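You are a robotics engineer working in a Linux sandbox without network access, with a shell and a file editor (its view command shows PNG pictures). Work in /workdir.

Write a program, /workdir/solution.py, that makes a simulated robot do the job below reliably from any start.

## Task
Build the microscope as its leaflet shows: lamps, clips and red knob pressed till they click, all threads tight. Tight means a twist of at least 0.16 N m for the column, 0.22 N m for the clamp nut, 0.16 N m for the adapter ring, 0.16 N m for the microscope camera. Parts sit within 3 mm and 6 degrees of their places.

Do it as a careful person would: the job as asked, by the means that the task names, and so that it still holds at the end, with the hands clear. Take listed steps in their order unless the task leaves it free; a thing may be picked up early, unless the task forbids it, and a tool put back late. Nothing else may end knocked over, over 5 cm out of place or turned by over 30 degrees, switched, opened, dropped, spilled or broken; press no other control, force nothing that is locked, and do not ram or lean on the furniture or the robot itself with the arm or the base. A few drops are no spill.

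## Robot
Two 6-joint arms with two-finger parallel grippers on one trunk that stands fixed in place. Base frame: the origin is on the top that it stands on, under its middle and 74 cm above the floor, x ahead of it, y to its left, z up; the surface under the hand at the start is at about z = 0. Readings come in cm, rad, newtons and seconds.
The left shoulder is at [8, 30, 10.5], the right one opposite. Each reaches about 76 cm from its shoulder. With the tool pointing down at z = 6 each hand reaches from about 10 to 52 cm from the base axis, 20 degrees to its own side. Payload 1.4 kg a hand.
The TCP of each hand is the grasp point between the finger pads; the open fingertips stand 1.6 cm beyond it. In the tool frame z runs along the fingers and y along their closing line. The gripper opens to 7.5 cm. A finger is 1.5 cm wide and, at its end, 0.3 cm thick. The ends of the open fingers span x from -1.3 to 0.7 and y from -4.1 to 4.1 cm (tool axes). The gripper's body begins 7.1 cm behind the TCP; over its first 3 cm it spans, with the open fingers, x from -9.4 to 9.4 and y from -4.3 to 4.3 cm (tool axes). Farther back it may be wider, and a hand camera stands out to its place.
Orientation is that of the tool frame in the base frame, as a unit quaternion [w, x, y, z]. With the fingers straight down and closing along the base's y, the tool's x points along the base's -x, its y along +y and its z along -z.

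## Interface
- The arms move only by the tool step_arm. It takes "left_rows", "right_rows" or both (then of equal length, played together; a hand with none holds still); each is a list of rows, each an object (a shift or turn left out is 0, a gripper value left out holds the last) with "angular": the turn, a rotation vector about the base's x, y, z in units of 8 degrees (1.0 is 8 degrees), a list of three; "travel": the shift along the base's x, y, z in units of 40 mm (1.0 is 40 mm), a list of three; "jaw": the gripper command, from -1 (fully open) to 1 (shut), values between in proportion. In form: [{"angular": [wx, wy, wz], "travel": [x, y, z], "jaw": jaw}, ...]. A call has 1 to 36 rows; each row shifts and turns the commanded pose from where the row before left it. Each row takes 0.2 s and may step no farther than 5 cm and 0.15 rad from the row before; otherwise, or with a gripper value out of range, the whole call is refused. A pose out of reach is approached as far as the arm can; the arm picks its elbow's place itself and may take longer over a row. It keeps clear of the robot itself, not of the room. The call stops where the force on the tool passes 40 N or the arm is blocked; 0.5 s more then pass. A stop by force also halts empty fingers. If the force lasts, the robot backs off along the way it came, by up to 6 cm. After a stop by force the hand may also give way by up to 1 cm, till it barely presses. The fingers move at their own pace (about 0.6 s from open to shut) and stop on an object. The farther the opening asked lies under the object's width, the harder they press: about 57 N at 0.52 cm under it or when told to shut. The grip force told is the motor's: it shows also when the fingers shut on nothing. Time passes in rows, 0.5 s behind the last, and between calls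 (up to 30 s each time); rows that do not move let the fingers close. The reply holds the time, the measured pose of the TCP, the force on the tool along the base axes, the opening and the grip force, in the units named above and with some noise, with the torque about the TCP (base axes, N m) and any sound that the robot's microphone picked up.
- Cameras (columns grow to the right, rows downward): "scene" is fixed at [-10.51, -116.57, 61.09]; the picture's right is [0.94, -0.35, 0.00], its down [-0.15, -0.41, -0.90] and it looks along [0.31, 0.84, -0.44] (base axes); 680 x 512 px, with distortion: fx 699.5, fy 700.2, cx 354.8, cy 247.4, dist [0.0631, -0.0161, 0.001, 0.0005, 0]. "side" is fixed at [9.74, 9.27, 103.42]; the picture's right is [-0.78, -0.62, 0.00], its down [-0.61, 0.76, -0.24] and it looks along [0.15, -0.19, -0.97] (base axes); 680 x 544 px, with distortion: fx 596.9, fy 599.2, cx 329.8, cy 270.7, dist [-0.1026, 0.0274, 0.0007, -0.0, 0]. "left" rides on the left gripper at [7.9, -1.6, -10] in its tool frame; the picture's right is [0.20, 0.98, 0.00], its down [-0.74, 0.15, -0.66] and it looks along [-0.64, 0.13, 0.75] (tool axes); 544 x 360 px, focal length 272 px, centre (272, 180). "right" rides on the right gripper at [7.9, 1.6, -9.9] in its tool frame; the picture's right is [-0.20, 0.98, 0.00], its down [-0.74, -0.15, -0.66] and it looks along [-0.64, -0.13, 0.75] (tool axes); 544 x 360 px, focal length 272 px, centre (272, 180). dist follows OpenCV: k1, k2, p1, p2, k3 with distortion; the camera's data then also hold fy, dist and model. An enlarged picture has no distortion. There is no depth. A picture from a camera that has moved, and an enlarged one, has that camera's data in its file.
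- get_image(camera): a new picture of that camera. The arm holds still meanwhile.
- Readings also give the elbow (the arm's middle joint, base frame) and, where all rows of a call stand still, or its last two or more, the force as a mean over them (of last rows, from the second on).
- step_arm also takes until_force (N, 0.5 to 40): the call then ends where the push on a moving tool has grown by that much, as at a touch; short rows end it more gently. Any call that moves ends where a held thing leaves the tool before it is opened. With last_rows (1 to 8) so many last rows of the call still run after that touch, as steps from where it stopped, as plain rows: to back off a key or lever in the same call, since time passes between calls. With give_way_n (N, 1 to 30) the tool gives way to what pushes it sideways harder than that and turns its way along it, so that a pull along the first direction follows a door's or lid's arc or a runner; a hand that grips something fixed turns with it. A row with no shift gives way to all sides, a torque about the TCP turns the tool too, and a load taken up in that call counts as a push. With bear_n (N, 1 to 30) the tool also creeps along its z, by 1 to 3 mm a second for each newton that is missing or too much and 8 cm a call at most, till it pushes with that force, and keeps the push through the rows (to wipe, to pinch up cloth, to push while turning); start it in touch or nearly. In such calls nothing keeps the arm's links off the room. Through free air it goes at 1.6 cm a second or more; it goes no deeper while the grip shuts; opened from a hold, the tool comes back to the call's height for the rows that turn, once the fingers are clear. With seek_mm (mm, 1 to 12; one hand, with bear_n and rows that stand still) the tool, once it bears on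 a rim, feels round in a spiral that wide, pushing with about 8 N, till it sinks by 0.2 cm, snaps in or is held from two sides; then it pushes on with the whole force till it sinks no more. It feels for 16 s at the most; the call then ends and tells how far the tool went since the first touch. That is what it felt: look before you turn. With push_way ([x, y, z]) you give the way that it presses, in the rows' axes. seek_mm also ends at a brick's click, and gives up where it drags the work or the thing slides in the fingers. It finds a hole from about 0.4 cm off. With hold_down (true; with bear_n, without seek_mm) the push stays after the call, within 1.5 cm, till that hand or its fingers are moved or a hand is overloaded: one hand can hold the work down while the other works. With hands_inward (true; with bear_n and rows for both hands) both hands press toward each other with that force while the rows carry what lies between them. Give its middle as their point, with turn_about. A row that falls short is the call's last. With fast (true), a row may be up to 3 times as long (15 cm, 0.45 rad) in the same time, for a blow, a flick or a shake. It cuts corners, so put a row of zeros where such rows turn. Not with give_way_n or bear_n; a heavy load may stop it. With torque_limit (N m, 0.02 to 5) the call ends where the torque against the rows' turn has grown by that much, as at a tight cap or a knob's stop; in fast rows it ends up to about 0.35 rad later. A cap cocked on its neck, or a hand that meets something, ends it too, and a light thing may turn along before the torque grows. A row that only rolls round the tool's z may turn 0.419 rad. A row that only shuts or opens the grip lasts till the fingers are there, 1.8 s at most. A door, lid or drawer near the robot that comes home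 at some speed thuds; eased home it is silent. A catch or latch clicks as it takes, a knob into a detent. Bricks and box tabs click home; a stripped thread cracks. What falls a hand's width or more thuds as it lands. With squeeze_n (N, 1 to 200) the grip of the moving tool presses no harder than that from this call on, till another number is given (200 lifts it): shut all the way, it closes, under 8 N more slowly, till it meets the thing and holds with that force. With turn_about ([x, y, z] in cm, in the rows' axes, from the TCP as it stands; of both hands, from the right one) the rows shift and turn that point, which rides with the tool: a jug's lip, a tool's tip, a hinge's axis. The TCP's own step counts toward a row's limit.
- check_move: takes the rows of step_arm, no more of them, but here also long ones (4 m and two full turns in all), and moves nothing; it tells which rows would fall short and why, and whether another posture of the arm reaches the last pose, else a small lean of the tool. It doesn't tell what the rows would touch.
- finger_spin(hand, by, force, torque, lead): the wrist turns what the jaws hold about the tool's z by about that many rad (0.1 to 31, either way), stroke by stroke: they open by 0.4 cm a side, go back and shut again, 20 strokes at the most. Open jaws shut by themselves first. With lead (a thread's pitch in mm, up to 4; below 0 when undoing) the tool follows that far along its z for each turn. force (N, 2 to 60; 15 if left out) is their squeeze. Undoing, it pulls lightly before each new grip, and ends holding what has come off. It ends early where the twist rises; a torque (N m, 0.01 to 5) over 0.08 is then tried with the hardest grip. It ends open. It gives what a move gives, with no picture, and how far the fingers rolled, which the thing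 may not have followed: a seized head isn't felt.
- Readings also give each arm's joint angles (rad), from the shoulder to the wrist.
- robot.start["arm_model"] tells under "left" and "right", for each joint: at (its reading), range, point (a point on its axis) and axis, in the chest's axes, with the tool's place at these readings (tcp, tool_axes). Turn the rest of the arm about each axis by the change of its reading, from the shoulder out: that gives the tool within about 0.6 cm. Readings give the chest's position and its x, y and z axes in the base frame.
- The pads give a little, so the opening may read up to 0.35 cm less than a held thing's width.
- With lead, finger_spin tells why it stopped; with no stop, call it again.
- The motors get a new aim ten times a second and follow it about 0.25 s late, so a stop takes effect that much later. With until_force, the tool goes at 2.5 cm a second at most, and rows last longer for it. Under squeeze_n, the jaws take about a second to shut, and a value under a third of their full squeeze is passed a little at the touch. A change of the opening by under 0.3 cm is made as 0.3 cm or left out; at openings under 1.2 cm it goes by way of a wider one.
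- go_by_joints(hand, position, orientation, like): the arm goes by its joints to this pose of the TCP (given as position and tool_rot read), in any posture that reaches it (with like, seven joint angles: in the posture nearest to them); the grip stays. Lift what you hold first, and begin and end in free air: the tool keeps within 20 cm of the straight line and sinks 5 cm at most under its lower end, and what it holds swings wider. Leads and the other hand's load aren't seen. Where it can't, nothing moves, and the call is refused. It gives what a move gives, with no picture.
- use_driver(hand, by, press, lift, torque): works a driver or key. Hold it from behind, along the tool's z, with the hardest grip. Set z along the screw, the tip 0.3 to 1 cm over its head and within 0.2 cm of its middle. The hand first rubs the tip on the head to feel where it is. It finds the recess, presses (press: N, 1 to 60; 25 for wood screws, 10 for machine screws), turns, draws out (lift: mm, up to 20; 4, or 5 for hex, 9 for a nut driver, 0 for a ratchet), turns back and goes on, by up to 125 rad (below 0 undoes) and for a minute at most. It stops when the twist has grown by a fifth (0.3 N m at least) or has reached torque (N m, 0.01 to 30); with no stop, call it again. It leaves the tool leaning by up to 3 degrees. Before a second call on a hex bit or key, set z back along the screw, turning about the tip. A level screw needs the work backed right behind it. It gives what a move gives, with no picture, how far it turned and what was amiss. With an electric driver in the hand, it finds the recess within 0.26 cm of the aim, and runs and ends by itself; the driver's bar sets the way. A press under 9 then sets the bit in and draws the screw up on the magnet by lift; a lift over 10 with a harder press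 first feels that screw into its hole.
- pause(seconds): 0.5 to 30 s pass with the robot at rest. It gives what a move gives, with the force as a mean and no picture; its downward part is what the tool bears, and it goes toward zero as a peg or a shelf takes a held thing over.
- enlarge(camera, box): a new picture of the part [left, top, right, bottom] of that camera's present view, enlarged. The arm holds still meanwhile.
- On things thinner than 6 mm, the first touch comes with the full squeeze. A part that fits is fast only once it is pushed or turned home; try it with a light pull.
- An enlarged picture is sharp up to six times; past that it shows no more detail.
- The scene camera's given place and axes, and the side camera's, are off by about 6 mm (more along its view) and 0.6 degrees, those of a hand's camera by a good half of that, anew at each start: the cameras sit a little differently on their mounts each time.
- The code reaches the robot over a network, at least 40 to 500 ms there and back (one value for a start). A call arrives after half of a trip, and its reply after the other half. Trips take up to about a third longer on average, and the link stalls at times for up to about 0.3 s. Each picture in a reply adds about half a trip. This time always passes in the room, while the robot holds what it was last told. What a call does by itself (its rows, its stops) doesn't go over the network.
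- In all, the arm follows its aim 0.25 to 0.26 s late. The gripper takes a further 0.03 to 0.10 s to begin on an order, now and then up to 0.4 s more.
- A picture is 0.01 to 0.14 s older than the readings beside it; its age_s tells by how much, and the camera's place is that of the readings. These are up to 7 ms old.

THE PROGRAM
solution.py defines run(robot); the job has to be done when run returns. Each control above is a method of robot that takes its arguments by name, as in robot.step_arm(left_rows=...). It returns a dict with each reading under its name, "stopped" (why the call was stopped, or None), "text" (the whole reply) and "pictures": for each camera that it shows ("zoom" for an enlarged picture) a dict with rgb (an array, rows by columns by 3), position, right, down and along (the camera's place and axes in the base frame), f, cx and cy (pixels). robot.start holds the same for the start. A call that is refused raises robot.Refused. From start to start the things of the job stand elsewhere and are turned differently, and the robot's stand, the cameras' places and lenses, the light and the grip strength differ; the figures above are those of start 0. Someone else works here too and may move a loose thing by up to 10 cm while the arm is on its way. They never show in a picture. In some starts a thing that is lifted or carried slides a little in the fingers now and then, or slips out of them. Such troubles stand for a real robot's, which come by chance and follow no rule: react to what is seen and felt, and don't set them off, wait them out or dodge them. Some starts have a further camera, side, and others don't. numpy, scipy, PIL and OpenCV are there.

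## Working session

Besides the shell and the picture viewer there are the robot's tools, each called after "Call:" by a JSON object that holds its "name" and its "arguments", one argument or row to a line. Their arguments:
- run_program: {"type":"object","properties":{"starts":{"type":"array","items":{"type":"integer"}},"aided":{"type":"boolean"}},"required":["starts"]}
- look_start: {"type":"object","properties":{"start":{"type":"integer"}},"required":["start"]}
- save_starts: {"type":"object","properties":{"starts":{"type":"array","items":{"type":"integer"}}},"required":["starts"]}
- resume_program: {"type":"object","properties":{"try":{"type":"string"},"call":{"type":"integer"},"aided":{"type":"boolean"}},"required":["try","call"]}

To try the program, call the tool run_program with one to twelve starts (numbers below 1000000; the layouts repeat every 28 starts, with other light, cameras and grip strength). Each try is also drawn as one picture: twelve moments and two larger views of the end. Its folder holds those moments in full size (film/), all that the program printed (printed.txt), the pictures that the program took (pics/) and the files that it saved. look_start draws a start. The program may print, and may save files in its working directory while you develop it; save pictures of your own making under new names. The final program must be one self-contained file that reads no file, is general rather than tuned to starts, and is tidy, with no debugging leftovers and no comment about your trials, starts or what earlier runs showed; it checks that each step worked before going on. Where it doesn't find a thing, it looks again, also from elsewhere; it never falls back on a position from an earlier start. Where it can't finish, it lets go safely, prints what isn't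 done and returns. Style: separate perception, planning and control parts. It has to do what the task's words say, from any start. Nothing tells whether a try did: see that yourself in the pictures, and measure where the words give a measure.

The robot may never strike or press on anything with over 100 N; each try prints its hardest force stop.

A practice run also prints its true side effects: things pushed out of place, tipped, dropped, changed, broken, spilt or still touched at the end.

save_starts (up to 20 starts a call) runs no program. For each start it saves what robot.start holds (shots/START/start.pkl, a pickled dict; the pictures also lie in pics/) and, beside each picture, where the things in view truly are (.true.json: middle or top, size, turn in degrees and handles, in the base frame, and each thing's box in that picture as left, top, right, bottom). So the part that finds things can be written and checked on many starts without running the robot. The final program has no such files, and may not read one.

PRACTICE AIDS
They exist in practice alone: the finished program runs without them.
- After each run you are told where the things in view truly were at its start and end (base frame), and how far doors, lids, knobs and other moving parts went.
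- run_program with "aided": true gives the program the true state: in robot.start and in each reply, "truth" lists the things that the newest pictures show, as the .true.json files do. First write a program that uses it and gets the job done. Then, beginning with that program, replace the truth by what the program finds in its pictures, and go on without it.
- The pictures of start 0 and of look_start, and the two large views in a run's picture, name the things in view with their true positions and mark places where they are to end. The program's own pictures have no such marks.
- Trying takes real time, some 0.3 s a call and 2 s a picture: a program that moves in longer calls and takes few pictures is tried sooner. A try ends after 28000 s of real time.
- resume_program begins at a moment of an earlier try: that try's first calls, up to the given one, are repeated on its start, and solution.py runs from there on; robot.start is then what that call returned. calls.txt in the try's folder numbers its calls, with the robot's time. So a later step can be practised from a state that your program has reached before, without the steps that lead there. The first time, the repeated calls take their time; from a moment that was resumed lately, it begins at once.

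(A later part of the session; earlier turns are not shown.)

```bash
cd /workdir && wc -l src/*.py && cat src/m_build.py
```

```text
   192 src/a_geometry.py
   236 src/b_solids.py
   200 src/c_kit.py
   188 src/d_sight.py
   191 src/e_belief.py
   310 src/f_find.py
   264 src/g_plan.py
   542 src/h_grasp.py
   197 src/i_control.py
   281 src/j_crew.py
   409 src/k_job.py
   194 src/l_screw.py
   280 src/m_build.py
  3484 total
from l_screw import *

# =====================================================================================
# The job, part 3: the order of things, and what to do when a step has not come off.
# =====================================================================================

UNFIXED = ("clip", "lamp", "ring light", "monitor")


class Builder(Handler):
    def __init__(self, robot, belief=None):
        super().__init__(robot, belief)
        self.done, self.eased = [], 0.0

    def build(self):
        self.persist(self.survey)
        for _ in range(3):
            for name in self.left_to_do():
                self.persist(self.install, name)
                self.done.append(name)
                self.tell(f"The {name} is home.")
                checkpoint(self, name)
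            self.persist(self.look_over)
            if not self.left_to_do():
                return self.persist(self.stand_back)
        raise Trouble("some parts don't stay in place")

    def tell(self, news):
        print(f"{max(arm.reply['time'] for arm in self.arms.values()):5.0f} s  {news}")

    def left_to_do(self):
        return [name for name in PARTS if name not in self.done]

    def install(self, name):
        if self.load is not None and self.load.name != name:
            self.lay_down(name)
        self.find_all()
        self.allow_settling()
        if self.belief.parent[name] != PARTS[name].host:
            putting = self.fetch(name)
            self.deliver(self.load, putting)
        self.finish(name)

    def finish(self, name):
        """Do what is left to do with a part that is on its host."""
        if PARTS[name].thread and name not in self.homed:
            {"column": self.screw, "nut": self.clamp, "adapter": self.run_on, "camera": self.ratchet}[name](name)
        for _ in range(0 if PARTS[name].thread else 3):
            if not self.is_home(name):
                self.set_right(name)
        if not self.is_home(name):
            raise Trouble(f"the {name} is not home")
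        self.homed.add(name)
        self.settle_down(name)
        if "camera" in self.homed:
            self.secure((1.45 if "monitor" in self.homed else 1.1) * DEG)

    def look_over(self):
        """Measure afresh the parts that a touch can shift or turn; one that has been disturbed is to be done again."""
        belief = self.belief
        self.done = [name for name in self.done if belief.parent[name] == PARTS[name].host]
        doubts = {name: spread(0.2, (4, 4, 3 * shows_yaw(name))) for name in self.done if kind(name) in UNFIXED}
        for name, doubt in doubts.items():
            belief.loosen(name, doubt)
        self.measure_arms()
        for name, doubt in doubts.items():
            if np.diag(belief.doubt(name, PARTS[name].host))[:3].min() > 0.17 ** 2 or not self.is_home(name, 5 * DEG):
                belief.loosen(name, doubt)
                if not self.relocate(name):
                    if name not in self.clicked:
                        raise Missing(name)
                elif not self.is_home(name, 5 * DEG):
                    self.done.remove(name)
            log("LOOKED OVER", name, self.miss_of(name) * SHOW, name in self.done)

    def stand_back(self):
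        for hand in SIDE:
            self.park(hand)

    # ---------------------------------------------------------------- parts on their hosts

    def is_home(self, name, askew=3 * DEG):
        part, miss = PARTS[name], self.miss_of(name)
        tilt = np.hypot(*miss[3:5])
        off = np.linalg.norm(miss[:3]) + 3 * tilt if part.is_poised else miss[2]
        return (off < 0.25 and abs(miss[5]) < askew and tilt < 5 * DEG + tilt_of(part.sag)
                and (part.joint != "click" or name in self.clicked))

    def set_right(self, name):
        """Take hold of a part on its host again, to turn it, lower it or press it home."""
        log("REDO", name)
        self.set_home(self.take_in_place(name, self.holds_in_place(name)))

    def settle_down(self, name):
        """Take a part to be on its seat, turned as it was last seen."""
        local = self.rest_of(name) @ upright(0, 0, 0, yaw_of(inv(PARTS[name].seat) @ self.belief.local[name]))
        self.belief.put(name, local, spread((0.04, 0.04, 0.06), (0.7, 0.7, shows_yaw(name))), PARTS[name].host)

    def allow_settling(self):
        """Parts that lie loosely on the microscope may have shifted a little."""
        for name in self.done:
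            if PARTS[name].joint == "loose":
                self.belief.loosen(name, spread(0.02, (0.4, 0.4, 0.6 * shows_yaw(name))))

    # ---------------------------------------------------------------- threads

    def screw(self, name):
        screwing = Screwing(self, name)
        screwing.tighten()
        screwing.leave()

    def clamp(self, name):
        self.screw(name)
        self.clamped, self.eased = True, 0.0
        for clamped in (*ARMS, "washer"):
            self.settle_down(clamped)

    def run_on(self, name):
        """Run the adapter down till the lens turns along; it is drawn tight together with the camera."""
        screwing = Screwing(self, name)
        screwing.run_down(4.3)
        screwing.leave()

    def ratchet(self, name):
        ratchet = Ratchet(self, name)
        ratchet.run_down(4.3 if self.miss_of(name)[2] > 0.1 else 1.5)
        ratchet.tighten()
        ratchet.face_front()
        ratchet.leave()

    # ---------------------------------------------------------------- the three arms on the column

    def measure_arms(self):
        """Measure against the base how those of the arms are turned that are not held."""
        belief, arms = self.belief, [name for name in ARMS if self.belief.parent[name] == "base"]
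        for name in arms:
            self.settle_down(name)
        self.allow_creep(2.0)
        points = np.vstack([points_of(name, belief.place(name))[::3] for name in ("base", "column", *arms)])
        for asides in ((0.45, 1.4), (1.4, 0.45)):
            for hand, aside in zip(SIDE, asides):
                front = belief.place("base")[:3, :3] @ unit((-aside * SIDE[hand], -1, 0.9))
                self.view_from(hand, points, 28, lambda way: 5 * np.linalg.norm(way - front), belief.arm_things(OTHER[hand]))
                self.survey_site(hand, None, points)
            doubts = {name: np.sqrt(belief.doubt(name, "base")[5, 5]) for name in arms}
            log("ARMS", np.array([self.miss_of(name)[5] for name in arms]) / DEG, np.array([*doubts.values()]) / DEG)
            if max(doubts.values()) < 0.33 * DEG:
                break
        if max(doubts.values()) > DEG:
            raise Missing(max(doubts, key=doubts.get))
        return {name: self.miss_of(name)[5] for name in arms}

    def swing(self, name, yaw=0.0):
        """Turn a clamped arm to a yaw."""
        log("SWING", name, yaw / DEG)
        load = self.take_in_place(name, self.holds_in_place(name), yaw)
        for held in (load, self.steadied, load) if self.steadied else (load,):
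            self.square_up(held)
        self.set_down_in_place(load)

    def true_arms(self, within):
        """The arms creep round the column when they are worked on.  Under the nut they turn as one, unless one is held."""
        for attempt in range(5):
            yaws = self.measure_arms()
            low, high = min(yaws.values()), max(yaws.values())
            if max(-low, high) < within + 0.1 * attempt * DEG:
                return
            self.eased += max(0, -yaws["screen bracket"])
            anchors = anchorings(self.belief, self.planner) if high - low > 1.2 * within else []
            if not anchors:
                self.swing("focus arm", yaws["focus arm"] - (low + high) / 2)
                continue
            self.steady(anchors)
            for name in ("focus arm", "lamp bracket"):
                if abs(self.measure_arms()[name]) > 0.7 * within:
                    self.swing(name)
            self.let_be()
        raise Trouble("the arms don't stay true")

    def secure(self, within):
        """Turning the arms back may ease the nut, and tightening the nut drags the arms along."""
        self.true_arms(within)
        if self.eased > 8 * DEG:
            self.clamp("nut")
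            self.true_arms(within)

    # ---------------------------------------------------------------- when a step has not come off

    def free_load(self, load):
        """Draw a held part out of its fit, or tell that it has left the hand."""
        arm, miss = self.arms[load.hand], load.miss()
        in_fit = np.hypot(*miss[:2]) < 1.0 and miss[2] < load.part.depth + 0.5
        if abs(arm.shut() + 0.15 - load.grip.width) > 0.6:
            if in_fit:
                self.belief.put(load.name, *self.landing(load))
            else:
                self.belief.hang(load.name, None)
            self.load, arm.weight = None, 0.0
            return False
        if in_fit and load.name in self.homed or self.has_clicked(load):
            self.set_down_in_place(load)
        elif in_fit:
            with suppress(Trouble):
                arm.line(load.swung(load.part.depth + 1.2), step=0.5)
        return True

    def clear_hands(self):
        self.swept, self.busy = [], set()
        self.let_be()
        for hand, arm in self.arms.items():
            if not self.belief.held(hand):
                arm.relax()
                if arm.reply.get(hand + "_finger_force", 0) > 5:
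                    arm.open(min(self.belief.opening[hand] + 1.2, OPEN))
                self.withdraw(hand)

    def recover(self, trouble):
        """Get the hands clear and the belief right again."""
        belief, load = self.belief, self.load
        missing = trouble.name if isinstance(trouble, Missing) else None
        if load is not None and not self.free_load(load):
            missing = load.name
        self.clear_hands()
        if missing and belief.root(missing) not in SIDE:
            for name in reversed(belief.lineage(missing)):
                if name in PARTS and belief.parent[name] is None or not self.relocate(name):
                    return self.find_again(name)
        elif isinstance(trouble, NoWay):
            for hand in filter(self.may_move, SIDE):
                with suppress(NoWay):
                    self.park(hand)
            if isinstance(trouble, HemmedIn) and self.attempt >= 2 and belief.parent[trouble.name] in (None, "tray"):
                self.make_room(trouble.name)

    def make_room(self, name):
        other = obstacle(self.belief, name, self.attempt)
        log("MAKE ROOM", name, other)
        if other and self.load is None:
            planner = self.planner(other)
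            ways = planner.resting_places(planner.pickings(), self.free_spots(other, name))
            self.pick_up(other, [(cost, way.first) for cost, way in ways])
            self.lay_down(name)

    def persist(self, step, *arguments):
        last = None
        for self.attempt in range(8):
            try:
                if last:
                    self.recover(last)
                return step(*arguments)
            except (Trouble, ValueError) as trouble:
                self.tell(f"Setback: {trouble}.")
                log("TROUBLE", trouble)
                checkpoint(self, "trouble")
                last = trouble
        raise last

    def lay_down(self, *shunned):
        """Put whatever is in a hand on a free spot of the table, away from some things."""
        load = self.load
        if load is not None and self.free_load(load) and self.load is not None:
            ways = self.planner(load.name).resting_places([(0.0, load.taking())], self.free_spots(load.name, *shunned))
            if not ways:
                raise NoWay(f"no place to set the {load.name} down")
            self.put_aside(load, ways[0][1].place)

    def give_up(self, trouble):
        for step in (self.lay_down, self.clear_hands, self.stand_back):
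            with suppress(Exception):
                step()
        self.tell(f"Stopped: {trouble}. Not done: {', '.join(self.left_to_do()) or 'the last look, standing back'}.")


def run(robot):
    builder = Builder(robot)
    try:
        builder.build()
        builder.tell("The microscope is built.")
    except Exception as trouble:
        builder.give_up(trouble)
```

```bash
cd /workdir && cat src/l_screw.py && cat dev/drops2.py
```

```text
from k_job import *

# =====================================================================================
# The job, part 2: threads.
# =====================================================================================


class Screwing:
    """One hand at a part on its thread, turning it stroke by stroke; at is the hand's angle along the stroke."""

    def __init__(self, crew, name):
        self.crew, self.belief, self.name, self.thread = crew, crew.belief, name, PARTS[name].thread
        self.on_lens, self.twists = "lens" in self.belief.lineage(name), []
        self.turning = self.prepare(*self.choose())
        self.arm, self.at, self.turned = crew.arms[self.turning.hand], self.turning.length / 2, 0.0
        log("TURN", name, self.arm.hand, self.turning.lean / DEG, self.turning.length / DEG, self.turning.grip.tip)
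        room = crew.room(self.arm.hand, other_arm=not crew.may_move(OTHER[self.arm.hand]))
        self.hover = way_out(room, self.arc(self.at)[0], self.turning.body)
        if self.hover is None:
            raise NoWay(f"no way to the {name}")
        self.arm.open(self.turning.grip.round_about)
        crew.go(self.arm.hand, self.arm.posture(self.hover), self.turning.arc(0, self.turning.length)[::3])
        crew.eyes.measure_all(crew.eyes.picture(self.arm.hand))
        if not self.look() and not crew.confirm(name, OTHER[self.arm.hand]):
            raise Missing(name)
        self.arm.line(self.arc(self.at)[0])

    def choose(self):
        """How one hand is to turn the part, and how the other one is to hold what would turn along."""
        belief, name, drags = self.belief, self.name, self.thread.drags
        ways = ([way for _, way in steadied_turnings(belief, name, self.crew.planner)] if drags else
                [(turning, None) for turning in turnings(belief, name)])
        for turning, taking in ways[:25]:
            stops = [(turning, turning.tool(turning.length / 2, 0.1))]
            stops += [(taking, belief.place(drags) @ taking.hold)] if drags else []
            if all(way_out(self.crew.room(way.hand, other_arm=False), tool, way.body) is not None for way, tool in stops):
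                return turning, taking
        raise NoWay(f"no way to turn the {name}")

    def prepare(self, turning, taking):
        if taking:
            self.crew.steady([(0, taking)])
        return turning

    @property
    def height(self):
        return self.crew.miss_of(self.name)[2]

    def arc(self, end):
        return self.turning.arc(self.at, end, self.height)[1:]

    def look(self):
        foot = points_of(self.name, self.belief.place(self.name) @ upright(0, 0, -1), (-1, 5.5))
        return self.crew.inspect(self.arm.hand, self.name, foot)

    def square(self, angle):
        """The first angle from a given one on at which the fingers meet the part's faces squarely."""
        if is_round(self.name):
            return angle
        yaw = yaw_of(self.belief.place(self.name)) - self.turning.facing
        return angle + (self.turning.first - angle - yaw + 3 * DEG) % (np.pi / 2) - 3 * DEG

    def reach_back(self, start):
        """Swing the open hand to where the next stroke can begin."""
        for opening in (self.turning.grip.round_about, None):
            goal = self.square(start)
            if opening or abs(goal - self.at) > 2 * DEG:
                self.arm.line(*self.arc(goal), step=1.9, opening=opening)
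                self.at = goal
                self.look()

    def steered(self, tools):
        """Strokes on the lens tend to swing the focus arm round the column: lean against that on the way."""
        if not self.on_lens or self.crew.busy:
            return tools
        swing = np.clip(1.5 * ARM_LENGTH * self.crew.miss_of("focus arm")[5], -0.8, 0.8)
        aside = swing * self.belief.place("focus arm")[:3, 0]
        return [shifted(tool, -aside * min(1, (len(tools) - 1 - i) / 2)) for i, tool in enumerate(tools)]

    def turn(self, end, squeeze):
        """Grip the part if need be, and turn it; tells the twist at the end, or None if the fingers came off."""
        arm, belief, angle = self.arm, self.belief, end - self.at
        grip = dict(opening=0, squeeze_n=squeeze) if belief.opening[arm.hand] > self.turning.grip.width + 0.4 else {}
        try:
            arm.line(*self.steered(self.arc(end)), push=2, step=1.9, rest=1, **grip)
            twist = np.sign(angle) * arm.twist(belief.place(self.name)[:3, 3])
        except Trouble:
            twist, short = None, rotvec(arm.tool @ inv(self.turning.tool(end)))[2]
            end, angle = end - short, angle - short
        self.at, self.turned = end, self.turned + max(angle, 0.1)
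        descent = min(self.thread.pitch * angle / (2 * np.pi), max(self.height, 0))
        belief.local[self.name] = belief.local[self.name] @ upright(0, 0, -descent, -angle)
        belief.loosen(self.name, spread((0.008, 0.008, 0.04 * abs(angle)), (0.2, 0.2, 5 * shows_yaw(self.name))))
        belief.loosen("base", in_plane(belief.place("base"), 0.01, 0.05, 0, 0))
        self.crew.allow_creep(0.8 if self.on_lens else 0.35)
        self.twists.append(twist or 0.0)
        log("turn", angle / DEG, twist, arm.force, self.crew.miss_of("focus arm")[5] / DEG if self.on_lens else 0.0, self.height, belief.opening[arm.hand])
        return twist

    def stroke(self, squeeze, most=np.inf):
        """One stroke, in short pieces where it may meet a firm seat; tells the twist at its end."""
        self.reach_back(max(0, (self.turning.length - most) / 2) if is_round(self.name) else 0)
        end, wary = min(self.turning.length, self.at + most), self.height < 0.17 and not self.on_lens
        for angle in np.linspace(self.at, end, 2 + int((end - self.at) / (36 * DEG)) * wary)[1:]:
            twist = self.turn(angle, squeeze)
            if twist is None or twist > 0.24:
                break
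        return twist or 0.0

    def run_down(self, turns):
        """Make some turns, or fewer if the part meets with a twist; tells whether it did."""
        goal = self.turned + 2 * np.pi * turns
        while self.turned < goal:
            if self.stroke(self.thread.squeeze) > 0.24:
                return True
        return False

    def tighten(self):
        """Turn on till a fresh grip, too, meets with more than the twist that is asked for and the arm's own friction."""
        squeeze = self.thread.squeeze
        for _ in range(8):
            if not self.run_down(9):
                raise Trouble(f"the {self.name} turns without getting tight")
            twist = self.stroke(squeeze, 25 * DEG)
            friction = np.clip(np.median(self.twists[:5]), 0.03, 0.15)
            if max(twist - 0.2, np.mean(sorted(self.twists[-10:])[-4:]) - friction - 0.06) > self.thread.tight:
                return
            squeeze = min(squeeze * (1.25 if twist > 0.2 else 1), 200)
        raise Trouble(f"the {self.name} doesn't get tight")

    def leave(self):
        self.arm.line(*self.arc(self.turning.length / 2), step=1.9, opening=self.turning.grip.round_about)
        self.look()
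        self.arm.line(self.hover)
        self.crew.let_be()


class Ratchet(Screwing):
    """A hand at the camera, whose lens lies loosely in its arm.

    While the other hand holds the lens, a turn of the camera draws both threads between them tight; while it doesn't,
    all three parts turn together."""

    def prepare(self, turning, taking):
        self.pinch, self.holder = taking, self.crew.arms[taking.hand]
        self.low = turning.whole.first - turning.first
        self.high = self.low + turning.length
        log("RATCHET", self.low / DEG, self.high / DEG, taking.lean / DEG, taking.heading / DEG)
        return turning.whole

    def pull(self):
        """One stroke against the held lens, in short pieces; tells the greatest twist."""
        most = 0.0
        for angle in np.linspace(self.low, self.high, 2 + int((self.high - self.low) / (10 * DEG)))[1:]:
            twist = self.turn(angle, self.thread.squeeze)
            most = max(most, twist or 0.0)
            if twist is None or most > self.thread.tight + 0.2:
                break
        self.arm.relax()
        return most

    def tighten(self):
        """Pull till two strokes running meet with more than the twist asked for and the arm's own friction."""
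        crew, squeeze, twists = self.crew, self.thread.squeeze, []
        self.reach_back(max(0, self.low - np.pi / 2))
        self.turn(self.low, squeeze)
        crew.busy.add(self.arm.hand)
        crew.close_on(self.thread.drags, [(0, self.pinch)], squeeze)
        while len(twists) < 14:
            twists.append(self.pull())
            self.holder.open(self.pinch.grip.ajar)
            if len(twists) > 1 and min(twists[-2:]) > self.thread.tight + 0.2:
                return self.dismiss_holder()
            self.turn(self.low, squeeze)
            squeeze *= 1.2 if 0.2 < twists[-1] <= self.thread.tight + 0.2 else 1
            crew.shut_on(self.thread.drags, self.pinch, squeeze)
        raise Trouble(f"the {self.name} doesn't get tight")

    def dismiss_holder(self):
        self.holder.relax()
        self.holder.open(self.pinch.grip.opening)
        self.crew.withdraw(self.holder.hand)
        self.crew.park(self.holder.hand, [self.arm.posture(tool) for tool in self.turning.arc(0, self.turning.length)[::3]])
        self.crew.busy.clear()

    def face_front(self):
        """Turn the camera till it is square with the base."""
        for _ in range(6):
            self.reach_back(0)
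            askew = self.crew.yaw_on_base(self.name)
            log("askew", askew / DEG)
            if abs(askew) < 1.5 * DEG:
                break
            self.turn(min((self.at + askew + 4 * DEG) % np.pi - 4 * DEG, self.turning.length), self.thread.squeeze)
"""dev only: fresh start in which some parts are let fall on purpose, to practise finding and taking them again"""
import sys; sys.path.insert(0,'/workdir/dev')
from devrun import *
PLAN={124:{'knob':6},125:{'clip 1':6},126:{'monitor':6},127:{'washer':6},128:{'ring light':6},129:{'screen bracket':6},
      130:{'nut':6},131:{'monitor':5},132:{'clip 2':5},133:{'camera':6},134:{'knob':5}}
def curve(b,s,tag,top=0.55,n=14):
    s.turn(s.at+0.01*DEG,200); t0=-rotvec(s.arm.tool@inv(s.turning.tool(0)))[2]/DEG; out=[(0,round(s.twists[-1],2))]; a0=s.at
    for k in range(1,n):
        t=s.turn(a0+k*1.3*DEG,200); out.append((round(-rotvec(s.arm.tool@inv(s.turning.tool(0)))[2]/DEG-t0,1),None if t is None else round(t,2)))
        if t is None or t>top: break
    log('AUDIT',tag,' '.join('%s:%s'%o for o in out)); s.arm.relax()
def audit(b):
    def nut():
        PARTS['nut'].thread.drags=None; y0=b.measure_arms()
        s=Screwing(b,'nut'); s.reach_back(0); curve(b,s,'nut'); s.reach_back(0); curve(b,s,'nut again',n=6); s.leave()
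        y1=b.measure_arms(); log('AUDIT arms',np.array([y1[k]-y0[k] for k in y0])/DEG,'eased',b.eased/DEG)
    def camera():
        s=Ratchet(b,'camera'); s.reach_back(max(0,s.low-np.pi/2)); s.turn(s.low,22); b.busy.add(s.arm.hand)
        b.close_on('lens',[(0,s.pinch)],200); curve(b,s,'camera',0.45,10); s.dismiss_holder(); s.leave()
    for f in (nut,camera):
        try: f()
        except Trouble as e:
            log('AUDIT failed',f.__name__,e)
            with suppress(Trouble): b.clear_hands(); b.stand_back()
def run(robot):
    plan=dict(PLAN.get(int(os.getcwd().split('start')[-1]),{})); dropped=set()
    b=Builder(start(robot)); D.limit=6300
    send,pick,persist=Arm.send,b.pick_up,b.persist
    def let_fall(arm,name):
        send(arm,[],opening=min(b.load.grip.width+1.2,OPEN),rest=3); dropped.add(name); del plan[name]
        log('DROPPED',name,b.belief.place(name)[:3,3]); raise Trouble('practice drop')
    def pick_up(name,choices):
        pick(name,choices)
        if plan.get(name)==0: let_fall(b.arms[b.load.hand],name)
    def sending(arm,aims,*a,**k):
        l=b.load
        if l and l.hand==arm.hand and plan.get(l.name) and len(aims)>plan[l.name]+2 and not a and not k:
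            send(arm,aims[:plan[l.name]]); let_fall(arm,l.name)
        return send(arm,aims,*a,**k)
    def persisting(step,*a):
        try: return persist(step,*a)
        except (Trouble,RuntimeError) as e:
            if not a or a[0] not in dropped or kind(a[0]) not in('clip','lamp','knob','plate','monitor','washer','ring light') or time.time()-D.t0>D.limit: raise
            log('SKIPPED',a[0],e); print('SKIPPED',a[0]); D.bad=0; b.sought.clear(); b.unproven.clear()
            b.attempt=3; b.lay_down(); b.clear_hands(); b.look_over=lambda:None
    Arm.send,b.pick_up,b.persist=sending,pick_up,persisting
    def keep6(b_,tag):
        if tag=='trouble' and getattr(D,'bad',0)>=3 and b_.attempt<5: D.bad=2
        keep(b_,tag)
    import m_build; m_build.checkpoint=keep6
    guard(b,lambda:(b.build(),save(b,'built'),audit(b)))
```

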